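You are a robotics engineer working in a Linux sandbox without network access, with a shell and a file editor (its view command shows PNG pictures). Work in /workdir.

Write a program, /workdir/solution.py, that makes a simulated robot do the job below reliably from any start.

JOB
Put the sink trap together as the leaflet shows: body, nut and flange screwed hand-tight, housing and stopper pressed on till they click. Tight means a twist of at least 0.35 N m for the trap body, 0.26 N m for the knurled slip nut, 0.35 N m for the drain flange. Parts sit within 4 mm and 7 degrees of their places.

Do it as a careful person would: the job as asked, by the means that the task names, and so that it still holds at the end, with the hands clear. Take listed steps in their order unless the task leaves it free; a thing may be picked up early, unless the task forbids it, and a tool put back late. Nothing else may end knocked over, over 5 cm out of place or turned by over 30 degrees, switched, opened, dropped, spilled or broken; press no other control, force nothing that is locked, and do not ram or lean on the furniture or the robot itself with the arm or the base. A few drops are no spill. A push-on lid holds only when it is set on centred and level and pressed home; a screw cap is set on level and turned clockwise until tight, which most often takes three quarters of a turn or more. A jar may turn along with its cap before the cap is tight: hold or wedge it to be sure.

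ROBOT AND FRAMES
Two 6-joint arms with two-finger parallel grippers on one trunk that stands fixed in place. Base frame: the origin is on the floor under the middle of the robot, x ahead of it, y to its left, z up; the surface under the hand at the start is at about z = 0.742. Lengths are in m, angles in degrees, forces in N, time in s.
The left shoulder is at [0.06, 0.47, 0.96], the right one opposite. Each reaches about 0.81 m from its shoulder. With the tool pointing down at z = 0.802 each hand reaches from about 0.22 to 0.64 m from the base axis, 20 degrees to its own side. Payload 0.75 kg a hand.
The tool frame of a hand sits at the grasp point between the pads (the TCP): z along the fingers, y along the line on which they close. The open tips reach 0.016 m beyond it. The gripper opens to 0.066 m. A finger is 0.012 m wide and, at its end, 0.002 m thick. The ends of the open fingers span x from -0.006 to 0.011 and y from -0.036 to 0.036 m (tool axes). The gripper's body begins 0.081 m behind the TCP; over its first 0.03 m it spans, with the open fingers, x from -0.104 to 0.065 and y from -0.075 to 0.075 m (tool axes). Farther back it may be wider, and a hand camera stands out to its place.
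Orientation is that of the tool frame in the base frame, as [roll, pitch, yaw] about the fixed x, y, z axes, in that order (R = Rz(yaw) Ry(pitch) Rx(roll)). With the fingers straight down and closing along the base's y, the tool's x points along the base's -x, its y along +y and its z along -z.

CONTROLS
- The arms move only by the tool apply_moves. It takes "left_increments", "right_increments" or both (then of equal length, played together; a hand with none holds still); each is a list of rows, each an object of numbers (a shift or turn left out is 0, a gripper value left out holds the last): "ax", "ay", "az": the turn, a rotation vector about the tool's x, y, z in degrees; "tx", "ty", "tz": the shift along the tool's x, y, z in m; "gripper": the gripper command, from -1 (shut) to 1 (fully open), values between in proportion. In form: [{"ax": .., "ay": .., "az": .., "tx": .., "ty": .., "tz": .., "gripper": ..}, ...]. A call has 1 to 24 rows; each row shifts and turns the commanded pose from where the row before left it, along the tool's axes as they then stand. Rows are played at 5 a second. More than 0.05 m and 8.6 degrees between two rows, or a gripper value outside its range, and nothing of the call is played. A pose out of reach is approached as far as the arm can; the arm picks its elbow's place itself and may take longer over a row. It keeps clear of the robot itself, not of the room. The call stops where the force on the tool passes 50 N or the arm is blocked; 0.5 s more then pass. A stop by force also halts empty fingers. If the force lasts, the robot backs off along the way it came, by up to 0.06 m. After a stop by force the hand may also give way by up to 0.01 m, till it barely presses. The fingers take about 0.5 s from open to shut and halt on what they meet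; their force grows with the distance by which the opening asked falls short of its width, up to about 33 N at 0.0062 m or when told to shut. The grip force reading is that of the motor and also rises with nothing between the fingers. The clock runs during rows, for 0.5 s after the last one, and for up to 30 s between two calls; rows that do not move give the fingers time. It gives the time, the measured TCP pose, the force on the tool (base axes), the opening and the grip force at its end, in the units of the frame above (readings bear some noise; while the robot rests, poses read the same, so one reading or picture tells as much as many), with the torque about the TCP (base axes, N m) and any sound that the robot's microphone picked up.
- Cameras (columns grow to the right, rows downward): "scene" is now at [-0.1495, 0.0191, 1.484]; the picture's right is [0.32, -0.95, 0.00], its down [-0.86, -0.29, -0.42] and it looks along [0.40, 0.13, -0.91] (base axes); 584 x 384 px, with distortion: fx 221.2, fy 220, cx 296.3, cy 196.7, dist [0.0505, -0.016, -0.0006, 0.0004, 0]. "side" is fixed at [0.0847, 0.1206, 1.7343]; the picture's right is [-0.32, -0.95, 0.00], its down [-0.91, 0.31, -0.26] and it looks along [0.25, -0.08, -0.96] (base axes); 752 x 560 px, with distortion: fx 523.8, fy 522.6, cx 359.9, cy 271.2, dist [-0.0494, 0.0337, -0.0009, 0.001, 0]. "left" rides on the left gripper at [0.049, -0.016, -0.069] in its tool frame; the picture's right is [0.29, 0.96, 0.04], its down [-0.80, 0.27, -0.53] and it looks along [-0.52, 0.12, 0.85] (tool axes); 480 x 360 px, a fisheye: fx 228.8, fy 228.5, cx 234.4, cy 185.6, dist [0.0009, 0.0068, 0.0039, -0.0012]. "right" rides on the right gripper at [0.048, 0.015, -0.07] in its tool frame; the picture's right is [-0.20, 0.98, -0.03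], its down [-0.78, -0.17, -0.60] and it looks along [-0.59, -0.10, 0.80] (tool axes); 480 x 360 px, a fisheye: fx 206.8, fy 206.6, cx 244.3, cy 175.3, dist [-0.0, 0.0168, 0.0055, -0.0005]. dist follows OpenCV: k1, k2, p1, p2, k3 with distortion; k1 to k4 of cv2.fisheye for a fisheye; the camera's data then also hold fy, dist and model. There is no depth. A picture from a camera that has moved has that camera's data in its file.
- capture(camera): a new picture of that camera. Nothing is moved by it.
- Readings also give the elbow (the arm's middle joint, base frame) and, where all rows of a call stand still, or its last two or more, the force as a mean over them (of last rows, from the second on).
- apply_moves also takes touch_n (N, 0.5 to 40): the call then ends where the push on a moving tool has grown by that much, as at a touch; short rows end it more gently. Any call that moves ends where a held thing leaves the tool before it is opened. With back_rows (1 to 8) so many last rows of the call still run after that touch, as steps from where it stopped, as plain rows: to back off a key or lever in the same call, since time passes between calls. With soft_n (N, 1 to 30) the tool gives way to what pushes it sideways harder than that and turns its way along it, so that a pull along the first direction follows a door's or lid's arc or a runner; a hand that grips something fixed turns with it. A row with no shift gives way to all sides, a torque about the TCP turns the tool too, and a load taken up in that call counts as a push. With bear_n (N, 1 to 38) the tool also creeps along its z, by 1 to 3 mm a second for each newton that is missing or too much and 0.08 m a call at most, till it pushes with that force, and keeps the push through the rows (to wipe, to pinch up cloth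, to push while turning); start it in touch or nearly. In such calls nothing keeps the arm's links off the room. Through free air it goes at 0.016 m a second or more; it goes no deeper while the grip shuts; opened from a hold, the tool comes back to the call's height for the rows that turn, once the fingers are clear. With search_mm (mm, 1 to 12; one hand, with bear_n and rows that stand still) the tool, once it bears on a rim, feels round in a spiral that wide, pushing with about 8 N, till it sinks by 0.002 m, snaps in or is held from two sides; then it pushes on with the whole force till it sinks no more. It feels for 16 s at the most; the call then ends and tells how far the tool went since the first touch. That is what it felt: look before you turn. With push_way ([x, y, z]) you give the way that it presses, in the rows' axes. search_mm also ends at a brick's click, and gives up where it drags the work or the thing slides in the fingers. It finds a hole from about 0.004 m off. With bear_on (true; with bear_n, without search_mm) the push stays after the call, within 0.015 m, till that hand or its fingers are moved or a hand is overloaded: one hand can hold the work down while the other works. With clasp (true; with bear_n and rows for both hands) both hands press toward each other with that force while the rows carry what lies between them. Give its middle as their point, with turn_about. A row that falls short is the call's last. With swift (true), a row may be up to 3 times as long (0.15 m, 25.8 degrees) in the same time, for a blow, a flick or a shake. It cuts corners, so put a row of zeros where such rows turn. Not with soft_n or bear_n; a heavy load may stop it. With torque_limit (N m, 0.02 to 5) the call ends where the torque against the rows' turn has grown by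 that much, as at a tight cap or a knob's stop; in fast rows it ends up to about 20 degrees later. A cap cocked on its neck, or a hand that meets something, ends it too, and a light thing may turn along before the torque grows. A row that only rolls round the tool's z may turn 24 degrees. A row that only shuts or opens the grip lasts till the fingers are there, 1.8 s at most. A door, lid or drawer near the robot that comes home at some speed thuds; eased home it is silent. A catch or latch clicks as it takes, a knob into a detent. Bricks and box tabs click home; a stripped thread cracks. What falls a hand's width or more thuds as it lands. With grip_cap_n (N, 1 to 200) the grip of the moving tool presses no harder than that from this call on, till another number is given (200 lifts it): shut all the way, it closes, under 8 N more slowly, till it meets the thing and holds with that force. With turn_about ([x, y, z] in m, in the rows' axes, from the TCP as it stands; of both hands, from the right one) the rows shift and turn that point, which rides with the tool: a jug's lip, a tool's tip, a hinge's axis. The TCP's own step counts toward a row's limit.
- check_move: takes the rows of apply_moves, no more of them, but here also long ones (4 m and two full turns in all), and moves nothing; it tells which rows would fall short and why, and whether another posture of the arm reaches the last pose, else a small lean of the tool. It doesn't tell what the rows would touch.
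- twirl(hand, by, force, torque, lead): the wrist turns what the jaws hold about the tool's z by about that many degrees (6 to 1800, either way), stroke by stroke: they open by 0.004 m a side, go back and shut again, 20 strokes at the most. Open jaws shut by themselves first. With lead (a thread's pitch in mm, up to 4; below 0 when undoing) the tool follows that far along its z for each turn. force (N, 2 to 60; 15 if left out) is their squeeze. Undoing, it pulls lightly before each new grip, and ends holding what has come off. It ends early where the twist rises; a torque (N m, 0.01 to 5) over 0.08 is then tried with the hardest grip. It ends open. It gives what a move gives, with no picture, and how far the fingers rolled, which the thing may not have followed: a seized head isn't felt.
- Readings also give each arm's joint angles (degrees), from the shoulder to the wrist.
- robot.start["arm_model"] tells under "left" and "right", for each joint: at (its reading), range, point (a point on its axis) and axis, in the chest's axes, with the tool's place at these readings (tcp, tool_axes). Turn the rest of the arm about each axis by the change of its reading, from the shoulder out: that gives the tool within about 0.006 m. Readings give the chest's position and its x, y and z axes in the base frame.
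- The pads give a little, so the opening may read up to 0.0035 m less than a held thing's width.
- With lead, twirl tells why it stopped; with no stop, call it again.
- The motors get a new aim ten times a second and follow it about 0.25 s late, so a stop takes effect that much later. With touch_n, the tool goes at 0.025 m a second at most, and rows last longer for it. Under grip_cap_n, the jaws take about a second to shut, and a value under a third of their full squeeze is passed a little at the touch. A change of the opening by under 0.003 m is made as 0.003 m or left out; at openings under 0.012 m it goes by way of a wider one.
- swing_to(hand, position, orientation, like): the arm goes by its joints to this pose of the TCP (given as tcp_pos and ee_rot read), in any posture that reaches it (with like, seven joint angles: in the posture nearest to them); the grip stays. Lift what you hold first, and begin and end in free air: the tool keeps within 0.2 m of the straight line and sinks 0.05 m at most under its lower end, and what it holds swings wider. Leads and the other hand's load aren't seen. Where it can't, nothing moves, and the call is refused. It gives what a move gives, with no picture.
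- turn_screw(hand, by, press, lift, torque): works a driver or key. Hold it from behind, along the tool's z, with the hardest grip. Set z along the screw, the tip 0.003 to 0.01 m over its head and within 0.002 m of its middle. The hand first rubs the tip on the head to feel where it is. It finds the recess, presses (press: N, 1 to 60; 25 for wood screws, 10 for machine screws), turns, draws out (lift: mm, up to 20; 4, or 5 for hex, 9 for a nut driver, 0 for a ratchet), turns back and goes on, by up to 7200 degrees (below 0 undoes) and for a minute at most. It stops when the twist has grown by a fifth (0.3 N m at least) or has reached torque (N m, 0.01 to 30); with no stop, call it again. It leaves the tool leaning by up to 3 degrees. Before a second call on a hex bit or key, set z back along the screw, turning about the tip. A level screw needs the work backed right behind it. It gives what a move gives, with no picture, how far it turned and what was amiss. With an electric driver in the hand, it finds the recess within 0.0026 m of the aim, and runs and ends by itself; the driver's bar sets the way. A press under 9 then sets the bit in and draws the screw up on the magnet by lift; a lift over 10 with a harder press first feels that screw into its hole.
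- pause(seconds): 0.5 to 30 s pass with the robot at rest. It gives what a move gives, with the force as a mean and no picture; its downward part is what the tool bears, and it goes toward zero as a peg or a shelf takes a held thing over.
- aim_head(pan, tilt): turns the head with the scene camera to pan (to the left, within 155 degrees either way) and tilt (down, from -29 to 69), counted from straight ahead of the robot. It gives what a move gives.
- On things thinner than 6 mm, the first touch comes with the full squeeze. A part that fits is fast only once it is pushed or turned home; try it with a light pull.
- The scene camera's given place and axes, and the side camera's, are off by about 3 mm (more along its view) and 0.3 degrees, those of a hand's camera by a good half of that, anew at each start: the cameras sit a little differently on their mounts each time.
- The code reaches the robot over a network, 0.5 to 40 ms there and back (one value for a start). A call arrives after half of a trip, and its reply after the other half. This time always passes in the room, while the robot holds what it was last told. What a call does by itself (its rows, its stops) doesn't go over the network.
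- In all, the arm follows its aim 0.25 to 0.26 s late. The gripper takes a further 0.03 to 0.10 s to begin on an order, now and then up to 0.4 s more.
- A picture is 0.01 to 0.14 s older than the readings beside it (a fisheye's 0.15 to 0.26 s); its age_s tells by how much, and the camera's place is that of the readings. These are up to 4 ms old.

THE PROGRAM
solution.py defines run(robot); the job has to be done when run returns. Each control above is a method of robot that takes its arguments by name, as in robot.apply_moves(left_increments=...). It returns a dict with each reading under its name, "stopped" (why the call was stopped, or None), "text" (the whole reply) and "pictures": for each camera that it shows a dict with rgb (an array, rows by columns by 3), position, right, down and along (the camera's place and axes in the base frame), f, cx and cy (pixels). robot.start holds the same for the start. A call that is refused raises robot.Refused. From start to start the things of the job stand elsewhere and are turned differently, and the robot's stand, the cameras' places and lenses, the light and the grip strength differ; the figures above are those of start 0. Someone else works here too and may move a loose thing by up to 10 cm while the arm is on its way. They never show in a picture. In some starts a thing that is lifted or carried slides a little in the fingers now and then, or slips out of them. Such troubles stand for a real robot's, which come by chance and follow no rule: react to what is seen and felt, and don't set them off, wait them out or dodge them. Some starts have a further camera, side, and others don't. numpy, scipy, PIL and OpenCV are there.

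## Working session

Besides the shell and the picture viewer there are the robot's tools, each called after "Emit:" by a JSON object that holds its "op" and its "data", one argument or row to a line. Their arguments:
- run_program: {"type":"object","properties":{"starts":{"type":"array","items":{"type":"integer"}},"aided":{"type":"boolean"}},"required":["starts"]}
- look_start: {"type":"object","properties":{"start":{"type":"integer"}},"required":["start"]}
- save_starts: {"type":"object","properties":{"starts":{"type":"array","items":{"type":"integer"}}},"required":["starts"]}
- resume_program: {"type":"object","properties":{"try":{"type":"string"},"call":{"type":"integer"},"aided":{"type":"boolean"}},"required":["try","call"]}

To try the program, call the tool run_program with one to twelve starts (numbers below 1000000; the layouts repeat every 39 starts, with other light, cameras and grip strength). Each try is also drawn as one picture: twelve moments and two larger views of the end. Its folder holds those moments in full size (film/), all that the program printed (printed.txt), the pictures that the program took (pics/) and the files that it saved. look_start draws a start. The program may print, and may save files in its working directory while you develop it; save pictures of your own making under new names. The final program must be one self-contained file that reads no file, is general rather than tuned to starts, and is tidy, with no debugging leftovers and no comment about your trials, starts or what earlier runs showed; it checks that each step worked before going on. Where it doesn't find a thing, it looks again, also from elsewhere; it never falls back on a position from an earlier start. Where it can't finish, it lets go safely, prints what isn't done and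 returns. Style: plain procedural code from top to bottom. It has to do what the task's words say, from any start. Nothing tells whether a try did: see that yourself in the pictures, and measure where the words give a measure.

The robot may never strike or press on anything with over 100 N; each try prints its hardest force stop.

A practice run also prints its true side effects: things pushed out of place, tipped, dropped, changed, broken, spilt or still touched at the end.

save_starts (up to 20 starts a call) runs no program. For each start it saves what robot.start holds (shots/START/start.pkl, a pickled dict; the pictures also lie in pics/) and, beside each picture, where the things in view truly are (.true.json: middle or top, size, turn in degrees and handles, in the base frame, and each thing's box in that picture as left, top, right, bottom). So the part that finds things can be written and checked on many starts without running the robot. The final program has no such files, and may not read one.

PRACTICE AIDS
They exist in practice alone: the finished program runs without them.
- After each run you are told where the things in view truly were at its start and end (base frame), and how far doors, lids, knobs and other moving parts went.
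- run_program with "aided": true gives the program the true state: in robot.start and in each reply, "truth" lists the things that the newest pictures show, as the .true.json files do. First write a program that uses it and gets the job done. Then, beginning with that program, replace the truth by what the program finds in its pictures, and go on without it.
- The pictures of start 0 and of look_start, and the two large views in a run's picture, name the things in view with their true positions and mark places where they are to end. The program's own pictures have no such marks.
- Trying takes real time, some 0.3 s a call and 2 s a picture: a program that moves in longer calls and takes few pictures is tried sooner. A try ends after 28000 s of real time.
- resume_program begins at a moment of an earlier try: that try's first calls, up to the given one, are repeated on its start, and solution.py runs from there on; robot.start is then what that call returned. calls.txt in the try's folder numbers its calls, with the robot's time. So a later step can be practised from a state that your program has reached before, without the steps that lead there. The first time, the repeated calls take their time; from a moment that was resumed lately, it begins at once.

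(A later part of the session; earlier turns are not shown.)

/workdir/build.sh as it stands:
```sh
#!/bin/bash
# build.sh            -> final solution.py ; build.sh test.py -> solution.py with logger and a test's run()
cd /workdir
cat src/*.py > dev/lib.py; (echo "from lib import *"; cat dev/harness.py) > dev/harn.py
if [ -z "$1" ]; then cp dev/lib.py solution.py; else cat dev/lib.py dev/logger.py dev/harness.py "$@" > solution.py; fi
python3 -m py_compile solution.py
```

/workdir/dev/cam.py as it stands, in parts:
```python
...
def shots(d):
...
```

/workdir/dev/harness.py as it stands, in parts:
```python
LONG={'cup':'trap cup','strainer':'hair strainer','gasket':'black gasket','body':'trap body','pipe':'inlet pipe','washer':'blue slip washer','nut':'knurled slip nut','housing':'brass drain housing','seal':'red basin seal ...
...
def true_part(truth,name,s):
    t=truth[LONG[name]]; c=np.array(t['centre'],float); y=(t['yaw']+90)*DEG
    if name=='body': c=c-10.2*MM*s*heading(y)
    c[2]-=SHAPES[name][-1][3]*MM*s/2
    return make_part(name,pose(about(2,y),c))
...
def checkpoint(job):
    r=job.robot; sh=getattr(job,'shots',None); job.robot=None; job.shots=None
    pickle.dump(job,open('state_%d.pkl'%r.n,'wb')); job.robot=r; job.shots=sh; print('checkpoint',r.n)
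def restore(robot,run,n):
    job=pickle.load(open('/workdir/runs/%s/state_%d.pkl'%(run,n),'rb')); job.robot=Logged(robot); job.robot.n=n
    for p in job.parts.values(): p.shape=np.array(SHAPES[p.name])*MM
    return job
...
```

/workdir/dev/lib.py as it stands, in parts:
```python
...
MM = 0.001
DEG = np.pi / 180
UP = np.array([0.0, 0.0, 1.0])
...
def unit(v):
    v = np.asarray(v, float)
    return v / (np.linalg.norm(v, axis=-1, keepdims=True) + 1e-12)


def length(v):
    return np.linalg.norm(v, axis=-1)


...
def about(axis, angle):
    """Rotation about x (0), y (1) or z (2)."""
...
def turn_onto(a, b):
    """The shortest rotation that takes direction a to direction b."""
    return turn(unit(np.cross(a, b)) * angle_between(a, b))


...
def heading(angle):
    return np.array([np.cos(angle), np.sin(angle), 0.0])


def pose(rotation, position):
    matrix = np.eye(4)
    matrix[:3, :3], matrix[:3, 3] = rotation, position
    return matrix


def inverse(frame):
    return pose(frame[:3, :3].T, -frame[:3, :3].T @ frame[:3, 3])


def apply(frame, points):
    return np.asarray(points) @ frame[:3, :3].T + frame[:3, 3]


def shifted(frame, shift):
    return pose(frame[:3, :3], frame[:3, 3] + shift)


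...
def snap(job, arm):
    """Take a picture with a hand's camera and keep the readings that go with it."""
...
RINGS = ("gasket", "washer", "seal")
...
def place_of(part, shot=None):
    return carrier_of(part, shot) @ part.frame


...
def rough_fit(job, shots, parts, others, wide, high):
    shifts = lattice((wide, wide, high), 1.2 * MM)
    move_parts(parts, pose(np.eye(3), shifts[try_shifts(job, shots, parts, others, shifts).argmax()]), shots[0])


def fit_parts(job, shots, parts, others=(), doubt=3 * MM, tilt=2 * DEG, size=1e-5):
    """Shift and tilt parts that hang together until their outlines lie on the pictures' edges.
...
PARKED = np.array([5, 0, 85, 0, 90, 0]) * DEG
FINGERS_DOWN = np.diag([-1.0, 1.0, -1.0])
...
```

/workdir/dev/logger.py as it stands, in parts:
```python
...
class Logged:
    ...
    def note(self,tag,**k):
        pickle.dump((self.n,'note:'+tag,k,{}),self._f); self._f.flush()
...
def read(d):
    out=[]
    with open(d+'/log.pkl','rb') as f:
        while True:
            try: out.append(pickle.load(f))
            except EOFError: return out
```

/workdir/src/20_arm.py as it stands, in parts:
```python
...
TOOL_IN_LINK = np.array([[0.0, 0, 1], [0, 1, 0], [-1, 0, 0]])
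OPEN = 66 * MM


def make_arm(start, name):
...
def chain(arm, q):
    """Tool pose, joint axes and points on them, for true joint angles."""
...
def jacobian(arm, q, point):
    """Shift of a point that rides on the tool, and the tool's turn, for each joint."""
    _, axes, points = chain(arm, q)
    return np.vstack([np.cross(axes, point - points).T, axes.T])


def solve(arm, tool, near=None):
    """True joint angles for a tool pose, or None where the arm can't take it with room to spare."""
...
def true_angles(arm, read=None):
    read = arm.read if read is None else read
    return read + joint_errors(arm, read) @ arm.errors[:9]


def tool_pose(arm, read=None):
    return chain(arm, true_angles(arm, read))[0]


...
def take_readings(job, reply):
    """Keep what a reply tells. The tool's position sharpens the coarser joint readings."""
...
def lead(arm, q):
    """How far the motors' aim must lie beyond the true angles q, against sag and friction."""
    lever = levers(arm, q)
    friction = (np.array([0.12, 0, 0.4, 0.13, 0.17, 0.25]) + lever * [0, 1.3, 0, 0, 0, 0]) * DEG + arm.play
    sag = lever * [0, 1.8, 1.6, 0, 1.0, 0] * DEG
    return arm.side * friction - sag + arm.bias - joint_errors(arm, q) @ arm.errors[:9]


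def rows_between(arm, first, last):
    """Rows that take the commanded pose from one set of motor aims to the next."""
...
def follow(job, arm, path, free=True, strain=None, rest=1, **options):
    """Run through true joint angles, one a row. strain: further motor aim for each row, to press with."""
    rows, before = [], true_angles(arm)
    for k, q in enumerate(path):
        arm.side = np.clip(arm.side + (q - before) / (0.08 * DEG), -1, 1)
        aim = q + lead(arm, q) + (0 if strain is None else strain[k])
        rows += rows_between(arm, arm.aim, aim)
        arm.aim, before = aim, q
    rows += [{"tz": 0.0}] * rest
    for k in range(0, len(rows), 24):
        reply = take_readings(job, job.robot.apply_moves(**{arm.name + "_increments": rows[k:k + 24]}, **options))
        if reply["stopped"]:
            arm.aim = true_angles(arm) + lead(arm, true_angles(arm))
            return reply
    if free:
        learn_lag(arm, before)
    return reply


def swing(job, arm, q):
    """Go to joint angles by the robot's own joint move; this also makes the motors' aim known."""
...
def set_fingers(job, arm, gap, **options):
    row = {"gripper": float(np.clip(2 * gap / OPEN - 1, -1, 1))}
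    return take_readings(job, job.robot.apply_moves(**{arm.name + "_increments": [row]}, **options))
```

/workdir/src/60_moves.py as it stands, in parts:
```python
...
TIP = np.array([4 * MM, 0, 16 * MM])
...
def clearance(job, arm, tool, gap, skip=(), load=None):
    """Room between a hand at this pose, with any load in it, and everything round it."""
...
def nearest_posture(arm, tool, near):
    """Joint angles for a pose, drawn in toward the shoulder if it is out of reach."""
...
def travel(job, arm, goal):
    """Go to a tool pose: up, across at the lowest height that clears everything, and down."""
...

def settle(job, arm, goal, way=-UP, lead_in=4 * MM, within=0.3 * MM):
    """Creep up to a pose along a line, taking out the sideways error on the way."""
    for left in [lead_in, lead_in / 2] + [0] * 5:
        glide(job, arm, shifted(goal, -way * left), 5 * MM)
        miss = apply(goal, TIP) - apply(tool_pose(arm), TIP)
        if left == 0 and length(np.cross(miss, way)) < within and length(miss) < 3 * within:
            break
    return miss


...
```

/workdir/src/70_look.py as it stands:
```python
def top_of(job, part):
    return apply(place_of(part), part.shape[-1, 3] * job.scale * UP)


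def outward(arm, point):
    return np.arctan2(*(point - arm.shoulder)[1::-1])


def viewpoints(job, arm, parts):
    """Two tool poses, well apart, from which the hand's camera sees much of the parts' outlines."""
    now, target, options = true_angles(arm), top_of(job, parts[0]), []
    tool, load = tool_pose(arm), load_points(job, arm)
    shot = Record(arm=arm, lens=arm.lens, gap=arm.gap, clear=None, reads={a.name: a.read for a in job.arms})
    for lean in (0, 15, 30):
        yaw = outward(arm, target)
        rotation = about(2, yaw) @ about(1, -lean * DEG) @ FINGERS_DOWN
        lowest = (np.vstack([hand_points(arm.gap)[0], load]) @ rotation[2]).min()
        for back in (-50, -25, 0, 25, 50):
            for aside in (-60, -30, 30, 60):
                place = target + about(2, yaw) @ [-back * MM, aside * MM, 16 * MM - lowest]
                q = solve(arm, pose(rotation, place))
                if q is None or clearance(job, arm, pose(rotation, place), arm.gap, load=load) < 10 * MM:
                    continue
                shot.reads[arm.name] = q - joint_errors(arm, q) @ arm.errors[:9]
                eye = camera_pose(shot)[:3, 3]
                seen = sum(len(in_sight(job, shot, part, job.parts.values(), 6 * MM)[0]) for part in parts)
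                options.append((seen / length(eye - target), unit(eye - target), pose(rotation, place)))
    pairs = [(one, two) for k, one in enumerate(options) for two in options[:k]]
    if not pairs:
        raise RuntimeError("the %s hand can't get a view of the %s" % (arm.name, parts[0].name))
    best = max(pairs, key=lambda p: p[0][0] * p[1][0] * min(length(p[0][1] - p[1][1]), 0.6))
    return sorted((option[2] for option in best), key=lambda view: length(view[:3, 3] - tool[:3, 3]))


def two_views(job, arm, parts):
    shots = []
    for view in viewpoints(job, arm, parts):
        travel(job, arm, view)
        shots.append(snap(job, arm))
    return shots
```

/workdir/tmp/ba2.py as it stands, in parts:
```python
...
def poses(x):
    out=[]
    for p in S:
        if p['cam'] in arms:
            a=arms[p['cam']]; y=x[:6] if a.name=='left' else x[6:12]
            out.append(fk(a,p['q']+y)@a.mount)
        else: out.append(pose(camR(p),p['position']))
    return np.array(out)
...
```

View /workdir/tmp/m.png

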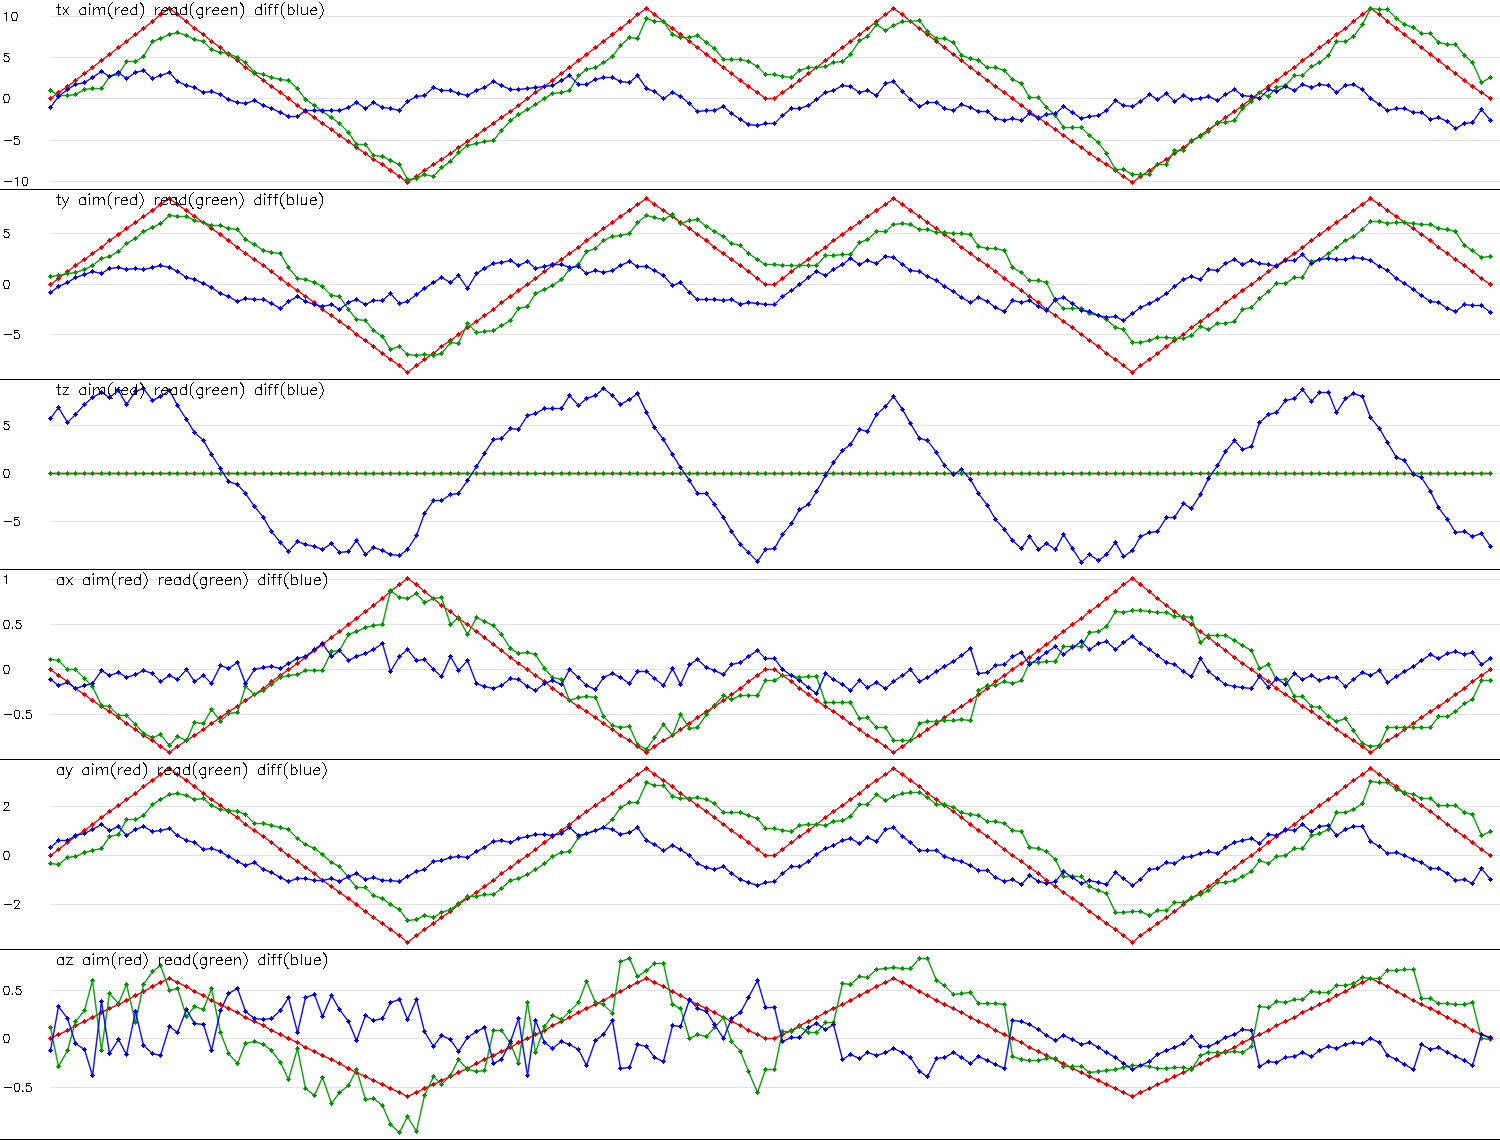

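```bash
cd /workdir && python3 - <<'EOF'
import re
s=open('src/60_moves.py').read()
i=s.index('def settle(')
s=s[:i]+'''def pressing(arm, q, force):
    """Further motor aim with which the fingertips press straight down."""
    return -jacobian(arm, q, apply(chain(arm, q)[0], TIP * UP))[2] * force / STIFFNESS


def miss_of(arm, goal):
    return apply(tool_pose(arm), TIP) - apply(goal, TIP)


def descend(job, arm, goal, clear=0.0, most=5.0):
    """Go straight down to a pose in short steps. Touches are expected only in the last stretch, of the
    length clear; there the hand presses with at most the given force. Returns the height that is left."""
    push, left = 0.0, miss_of(arm, goal)[2]
    for _ in range(50):
        if left < 0.5 * MM or push > most:
            break
        wanted = max(left - np.clip(0.4 * abs(left - clear), 1.6 * MM, 8 * MM), 0)
        path = [nearest_posture(arm, shifted(goal, z * UP), true_angles(arm)) for z in ((left + wanted) / 2, wanted)]
        follow(job, arm, path, free=wanted >= clear, strain=[pressing(arm, q, push) for q in path], rest=0)
        left = miss_of(arm, goal)[2]
        trace(job, arm, "down", wanted, miss_of(arm, goal), push)
        if wanted < clear or left - wanted > 3 * MM:
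            push = max(push + min(700 * (left - wanted), 1.5 + push / 3), 0)
    return left


def rise(job, arm, height):
    """Go straight up, gently at first."""
    tool = tool_pose(arm)
    heights = np.linspace(0, 1, int(height / (7 * MM)) + 3)[1:] ** 1.5 * height
    follow(job, arm, [nearest_posture(arm, shifted(tool, z * UP), true_angles(arm)) for z in heights], free=False)


def leaning(yaw, lean):
    """Orientation of a hand whose fingers point down and, by the lean, toward the heading yaw."""
    return about(2, yaw) @ about(1, -lean) @ FINGERS_DOWN
'''
open('src/60_moves.py','w').write(s)
s=open('src/20_arm.py').read()
s=s.replace('OPEN = 66 * MM\n','OPEN = 66 * MM\nSTIFFNESS = np.array([43, 200, 200, 78, 37, 10.4])\n')
open('src/20_arm.py','w').write(s)
s=open('src/70_look.py').read()
s=s.replace('about(2, yaw) @ about(1, -lean * DEG) @ FINGERS_DOWN','leaning(yaw, lean * DEG)')
open('src/70_look.py','w').write(s)
EOF
cat > src/75_grasp.py <<'EOF'


# ---------------------------------------------------------------- taking parts

# Height of the fingertips on a part that is carried, and of its underside in the finished trap, in mm.
GRIP_AT = dict(cup=22, strainer=43, gasket=0, body=45.5, pipe=55, washer=1.5, nut=3, housing=19, seal=2,
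               flange=13, stopper=16)
SEAT_AT = dict(cup=0, strainer=7.5, gasket=40, body=43, pipe=60, washer=99, nut=89, housing=120, seal=153,
               flange=146, stopper=150)


def grip_width(job, part):
    if part.name in RINGS:
        return (part.shape[0, 1] - part.shape[0, 0]) * job.scale
    return 2 * job.scale * part.shape[part.shape[:, 3] > GRIP_AT[part.name] * MM, 1].max()


def grip_opening(job, part):
    return min(grip_width(job, part) + 14 * MM, OPEN)


def grip_pose(job, arm, part, frame, yaw, lean):
    """Tool pose that takes a part, standing at this frame, round its middle or, if a ring, by its wall."""
    rotation = turn_onto(UP, frame[:3, 2]) @ leaning(yaw, lean)
    point = apply(frame, (GRIP_AT[part.name] * MM * job.scale + 4 * MM * np.sin(lean)) * UP)
    if part.name in RINGS:
        point = point - np.sign(arm.mount[1, 3]) * rotation[:, 1] * part.shape[0, :2].mean() * job.scale
        return pose(rotation, point - rotation @ (TIP + [3 * MM * np.sin(lean), 0, 0]))
    return pose(rotation, point - rotation @ (TIP + [8 * MM * np.sin(lean) - 1 * MM, 0, 0]))


def strain_of(arm, tool):
    """How awkward a pose is for the arm: near the end of its reach, or with the forearm twisted."""
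    q = solve(arm, tool)
    if q is None:
        return np.inf
    spare = arm.upper + arm.fore - length(chain(arm, q)[2][3] - arm.shoulder)
    return (0.025 / spare) ** 2 + q[3] ** 2 + 0.03 * q[5] ** 2 + (0.3 / q[4]) ** 2


def easiest(job, arm, poses, gap, skip):
    """The cost and the number of the pose that the arm takes most easily and with most room."""
    best = (np.inf, 0)
    strains = [max(strain_of(arm, tool), strain_of(arm, shifted(tool, 30 * MM * UP))) for tool in poses]
    for k in np.argsort(strains):
        if strains[k] >= best[0]:
            break
        room = min(clearance(job, arm, shifted(poses[k], z * UP), gap, skip) for z in (0, 30 * MM))
        if room > 2 * MM:
            best = min(best, (strains[k] + (12 * MM / room) ** 2, k))
    return best


def plan_grasp(job, part, target):
    """Choose the arm, the hand's lean and its headings for taking a part and for setting it at the target."""
    options, yaws, gap = [], np.arange(24) * 15 * DEG, grip_opening(job, part)
    for arm in job.arms:
        for lean in np.array([0, 10, 20, 30, 40, 50]) * DEG:
            (take, one), (put, two) = (
                easiest(job, arm, [grip_pose(job, arm, part, frame, yaw, lean) for yaw in yaws], gap, skip)
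                for frame, skip in ((part.frame, [part.name]), (target, [part.name] + job.built)))
            options.append(Record(cost=take + 1.5 * put + 2 * lean ** 2, arm=arm, lean=lean, yaw=yaws[one], then=yaws[two]))
    grasp = min(options, key=lambda option: option.cost)
    if np.isinf(grasp.cost):
        raise RuntimeError("no hand can take the %s to its place" % part.name)
    return grasp


def refit(job, shots, parts, wide=0.0, tilt=0.1 * DEG):
    """Bring parts that hang together into line with the pictures; wide: how far off they may be."""
    others, before = list(job.parts.values()), place_of(parts[0], shots[0])
    if wide:
        rough_fit(job, shots, parts, others, wide, 2.5 * MM)
    score = fit_parts(job, shots, parts, others, doubt=1.2 * MM + 10 * MM * tilt, tilt=tilt)
    trace_fit(job, shots, parts, before, score)
    return score


def take(job, part, grasp):
    arm = grasp.arm
    above = (part.shape[-1, 3] - GRIP_AT[part.name] * MM) * job.scale + 16 * MM
    set_fingers(job, arm, OPEN)
    travel(job, arm, shifted(grip_pose(job, arm, part, part.frame, grasp.yaw, grasp.lean), above * UP))
    refit(job, [snap(job, arm)], [part], wide=8 * MM)
    set_fingers(job, arm, grip_opening(job, part))
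    descend(job, arm, grip_pose(job, arm, part, part.frame, grasp.yaw, grasp.lean))
    set_fingers(job, arm, 0)
    trace(job, arm, "shut", grip_width(job, part))
    part.frame, part.hand, arm.holds = inverse(tool_pose(arm)) @ part.frame, arm, part
    rise(job, arm, 25 * MM)
    refit(job, [snap(job, arm)], [part], wide=4 * MM, tilt=6 * DEG)


def let_go(job, arm, gap):
    part = arm.holds
    part.frame, part.hand, arm.holds = place_of(part), None, None
    set_fingers(job, arm, gap)


def carry_pose(arm, target, yaw):
    """Tool pose that brings the held part to a target frame, with the hand toward a heading."""
    frame, rotation = arm.holds.frame, leaning(yaw, 0)
    rotation = turn_onto(rotation @ frame[:3, 2], target[:3, 2]) @ rotation
    return pose(rotation, target[:3, 3] - rotation @ frame[:3, 3])


def seat_of(job, name):
    return pose(np.eye(3), job.parts["cup"].frame[:3, 3] + SEAT_AT[name] * MM * job.scale * UP)


def stack(job):
    return [job.parts[name] for name in reversed(job.built)]
EOF
cat >> dev/harness.py <<'EOF'
VERBOSE=[True]
def trace(job,arm,tag,*v):
    r=job.reply; snd=[l for l in r['text'].split('\n') if 'ound' in l or 'click' in l or 'hear' in l]
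    if tag=='down': tag='  down want %.1f miss %s push %.1f'%(v[0]/MM,v[1]/MM,v[2])
    elif tag=='shut': tag='shut w %.1f'%(v[0]/MM)
    else: tag=tag+' '+' '.join(str(np.round(x,2)) for x in v)
    print(job.robot.n,tag,'| z %.1f'%((apply(tool_pose(arm),TIP)[2]-job.board)/MM/job.scale),'gap %.1f'%(arm.gap/MM),'F',arm.force,'Mz %.2f'%arm.moment[2],r['stopped'] or '',*snd,file=LOG(),flush=True)
_log=[]
def LOG():
    if not _log: _log.append(open('trace.txt','w'))
    return _log[0]
def say(*a): print(*a,file=LOG(),flush=True)
def trace_fit(job,shots,parts,b,sc):
    a=place_of(parts[0],shots[0])
    say(job.robot.n,'fit',parts[0].name,'x%d'%len(parts),'held' if parts[0].hand else '','score %.2f'%sc,'moved',(a[:3,3]-b[:3,3])/MM,'tilt',a[:2,2]/DEG,'z %.1f'%((a[2,3]-job.board)/MM/job.scale))
    job.robot.note('look',errors=[x.errors for x in job.arms],scale=job.scale,fit=[p.name for p in parts],parts={p.name:(p.frame,p.hand and p.hand.name) for p in job.parts.values()},label=parts[0].name+' %.2f'%sc,count=len(shots))
def tell(job,*names):
    T=job.robot.truth; c=true_part(T,'cup',job.scale).frame[:3,3]
    for n in names:
        if LONG[n] in T: t=T[LONG[n]]; say('  true',n,(true_part(T,n,job.scale).frame[:3,3]-(c if n!='cup' else 0))/MM/(job.scale if n!='cup' else 1),'yaw',t['yaw'],'tilt',t.get('tilt'),'@',t['n'])
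EOF
cat > tmp/x1.py <<'EOF'
ON=dict(strainer='cup',gasket='cup',body='cup',pipe='body',washer='pipe',nut='pipe',housing='pipe',seal='housing',flange='housing',stopper='flange')
def move_cup(job,xy):
    cup=job.parts['cup']; target=pose(np.eye(3),[*xy,job.board]); g=plan_grasp(job,cup,target); arm=g.arm; say('grasp',arm.name,g.lean/DEG,g.yaw/DEG,g.then/DEG,g.cost)
    take(job,cup,g); goal=carry_pose(arm,target,g.then); travel(job,arm,shifted(goal,UP*15*MM)); descend(job,arm,shifted(goal,-2*MM*UP),4*MM,3)
    let_go(job,arm,OPEN); rise(job,arm,50*MM); cup.frame=pose(np.eye(3),[*cup.frame[:2,3],job.board]); job.built=['cup']; refit(job,two_views(job,arm,[cup]),[cup],5*MM); tell(job,'cup')
def park(job,arm):
    if abs(true_angles(arm)-PARKED).max()>.1: travel(job,arm,chain(arm,PARKED)[0])
def other(job,arm): return job.arms[arm is job.arms[0]]
def check(job,arm,name):
    p=job.parts[name]; set_fingers(job,arm,OPEN); below=[q for q in stack(job) if q is not p]; sh=two_views(job,arm,[p]+below[:2]); refit(job,sh,below,6*MM); refit(job,sh,[p],4*MM,8*DEG); 
    say('  seen',name,(p.frame[:3,3]-job.parts['cup'].frame[:3,3])/MM/job.scale); tell(job,'cup',name)
def put(job,name,depth):
    p=job.parts[name]; base=job.parts[ON[name]]; say('=====',name)
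    g=plan_grasp(job,p,pose(np.eye(3),top_of(job,base))); arm=g.arm; say('grasp',arm.name,g.lean/DEG,g.yaw/DEG,g.then/DEG,g.cost); park(job,other(job,arm))
    take(job,p,g); sh=two_views(job,arm,[base]); refit(job,sh,stack(job),8*MM); refit(job,sh,[p],0,3*DEG); refit(job,sh,[base])
    top=top_of(job,base)
    if name in RINGS:
        far=unit((leaning(g.then,0)@p.frame[:3,3]*np.array([0,1,0])@np.eye(3) if 0 else np.sign(p.frame[1,3])*leaning(g.then,0)[:,1]))
        def P(off):
            T=carry_pose(arm,pose(turn_onto(UP,unit(UP+far*np.tan(8*DEG))),top+far*off*MM),g.then)
            low=min(apply(T,TIP+[d,0,0])[2] for d in(-.0045,.0045)); return shifted(T,UP*(top[2]-low))
        travel(job,arm,shifted(P(2),UP*20*MM)); descend(job,arm,shifted(P(2),UP*3*MM)); descend(job,arm,shifted(P(0),-UP*.5*MM),1*MM,2)
        refit(job,[snap(job,arm)],[p],0,6*DEG); tell(job,'cup',name)
        let_go(job,arm,13*MM); rise(job,arm,30*MM)
    else:
        goal=carry_pose(arm,pose(np.eye(3),top-UP*depth*MM),g.then)
        travel(job,arm,shifted(goal,UP*(depth+15)*MM)); left=descend(job,arm,goal,(depth+1)*MM); say('sank %.1f'%(depth-left/MM)); snap(job,arm); tell(job,'cup',name)
        let_go(job,arm,grip_opening(job,p)); rise(job,arm,max(top[2],top_of(job,p)[2])-apply(tool_pose(arm),TIP)[2]+15*MM)
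    job.built.append(name); check(job,arm,name); checkpoint(job)
def upright(job,arm,z,roll):
    c=job.parts['cup'].frame[:3,3]+UP*z*MM*job.scale; Rm=leaning(outward(arm,c)-roll*DEG,0); return pose(Rm,c+UP*TIP[2])
def height(job,name,top=True): p=job.parts[name]; return ((top_of(job,p) if top else p.frame[:3,3])[2]-job.parts['cup'].frame[2,3])/MM/job.scale
def sweep(job,name,z,rolls=(0,90)):
    arm=job.arms[1]; park(job,other(job,arm)); base=job.parts[ON[name]]; p=job.parts[name]; say('--- sweep',name); set_fingers(job,arm,OPEN)
    sh=two_views(job,arm,[base]); refit(job,sh,stack(job),6*MM); h=height(job,base.name)
    set_fingers(job,arm,2*base.shape[-1,1]*job.scale+2*MM)
    for roll in rolls:
        U=lambda z:(lambda T:shifted(T,-T[:3,0]*TIP[0]))(upright(job,arm,z,roll))
        travel(job,arm,U(h+14)); descend(job,arm,U(z),(h-z+3)*MM*job.scale,8); snap(job,arm); tell(job,'cup',name); rise(job,arm,(h-z+14)*MM)
    p.frame=shifted(job.parts['cup'].frame,UP*(z*MM-p.shape[0,3])*job.scale); check(job,arm,name); checkpoint(job)
def raw(job,arm,aims,rest=1,**o):
    rows=[]
    for a in aims: rows+=rows_between(arm,arm.aim,a); arm.aim=a
    return take_readings(job,job.robot.apply_moves(**{arm.name+'_increments':rows+[{'tz':0.}]*rest},**o))
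def clasp(job,name,zt,roll):
    arm=job.arms[1]; park(job,other(job,arm)); p=job.parts[name]; say('--- clasp',name); z=height(job,name,False)+zt
    h=max(height(job,n) for n in job.built)
    set_fingers(job,arm,OPEN); travel(job,arm,upright(job,arm,h+14,roll)); refit(job,[snap(job,arm)],stack(job),6*MM); descend(job,arm,upright(job,arm,z,roll)); set_fingers(job,arm,0); trace(job,arm,'gripped')
def bear(job,arm,f):
    q=true_angles(arm); arm.side=np.array([0,1.,0,0,0,1]); a=q+lead(arm,q)+pressing(arm,q,f); raw(job,arm,[arm.aim+(a-arm.aim)*k for k in(.33,.67,1)]); trace(job,arm,'bear',f)
def spin(job,arm,deg,step,names,every=3):
    for k in range(int(abs(deg/step))):
        raw(job,arm,[arm.aim+np.eye(6)[5]*step*DEG],1); trace(job,arm,'roll',arm.read[5]/DEG,(arm.aim-arm.read)[5]/DEG)
        if k%every==every-1: snap(job,arm); tell(job,*names)
        if abs(arm.moment[2])>.6: return True
EOF
cat > tmp/e13.py <<'EOF'
def run(robot):
    job=restore(robot,'009_start2',88); L,R=job.arms; job.built=[]
    for a in job.arms: swing(job,a,PARKED); snap(job,a)
    move_cup(job,(.425,-.125))
    put(job,'strainer',44); job.parts['strainer'].frame=seat_of(job,'strainer')
    put(job,'gasket',0); sweep(job,'gasket',43)
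    put(job,'body',6)
    clasp(job,'body',45.5,-170); bear(job,R,15); spin(job,R,330,30,['cup','body','gasket']); checkpoint(job)
EOF
./build.sh tmp/x1.py tmp/e13.py
```

```text
(no output)
```

Emit:
{"op": "resume_program", "data": {
  "try": "009_start2",
  "call": 88,
  "aided": true
}}

```text
start 2: the program ran to its end; ended at 348 s after 213 calls; force stops 0; side effects: none; picture: runs/020_start2/film.png
truly, at the start (base frame, m): trap cup middle [0.419, -0.024, 0.779], turned -100.0 degrees; hair strainer middle [0.484, -0.032, 0.781], turned 93.0 degrees; black gasket middle [0.4, 0.291, 0.76], turned -69.0 degrees; inlet pipe middle [0.552, 0.211, 0.791], turned -22.0 degrees; blue slip washer middle [0.393, 0.201, 0.762], turned 109.0 degrees; red basin seal middle [0.385, 0.122, 0.762], turned -94.0 degrees; trap body middle [0.345, -0.085, 0.781], turned -104.0 degrees; knurled slip nut middle [0.561, 0.022, 0.761], turned 38.0 degrees; brass drain housing middle [0.553, -0.133, 0.772], turned 160.0 degrees; drain flange middle [0.487, -0.179, 0.762], turned -21.0 degrees; pop-up stopper middle [0.271, -0.243, 0.76], turned -157.0 degrees; plumbing board middle [0.442, -0.003, 0.752], turned -94.0 degrees; sink trap leaflet middle [0.754, -0.028, 0.878], turned -91.0 degrees
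truly, at the end (base frame, m): trap cup middle [0.421, -0.124, 0.779], turned -160.0 degrees; hair strainer middle [0.421, -0.123, 0.789], turned 92.0 degrees; black gasket middle [0.421, -0.124, 0.795], turned 38.0 degrees; inlet pipe middle [0.552, 0.211, 0.791], turned -22.0 degrees; blue slip washer middle [0.393, 0.201, 0.762], turned 109.0 degrees; red basin seal middle [0.385, 0.122, 0.762], turned -94.0 degrees; trap body middle [0.431, -0.119, 0.833], turned -59.0 degrees; knurled slip nut middle [0.561, 0.023, 0.761], turned 38.0 degrees; brass drain housing middle [0.553, -0.133, 0.772], turned 160.0 degrees; drain flange middle [0.487, -0.179, 0.762], turned -21.0 degrees; pop-up stopper middle [0.271, -0.243, 0.76], turned -157.0 degrees; coral towel middle [0.594, -0.549, 0.767], its own corners [[0.561, -0.434, 0.752], [0.516, -0.539, 0.752], [0.488, -0.656, 0.753], [0.592, -0.455, 0.788]], 29% lying open
checkpoint 166
checkpoint 203
checkpoint 243
checkpoint 279
checkpoint 301
```

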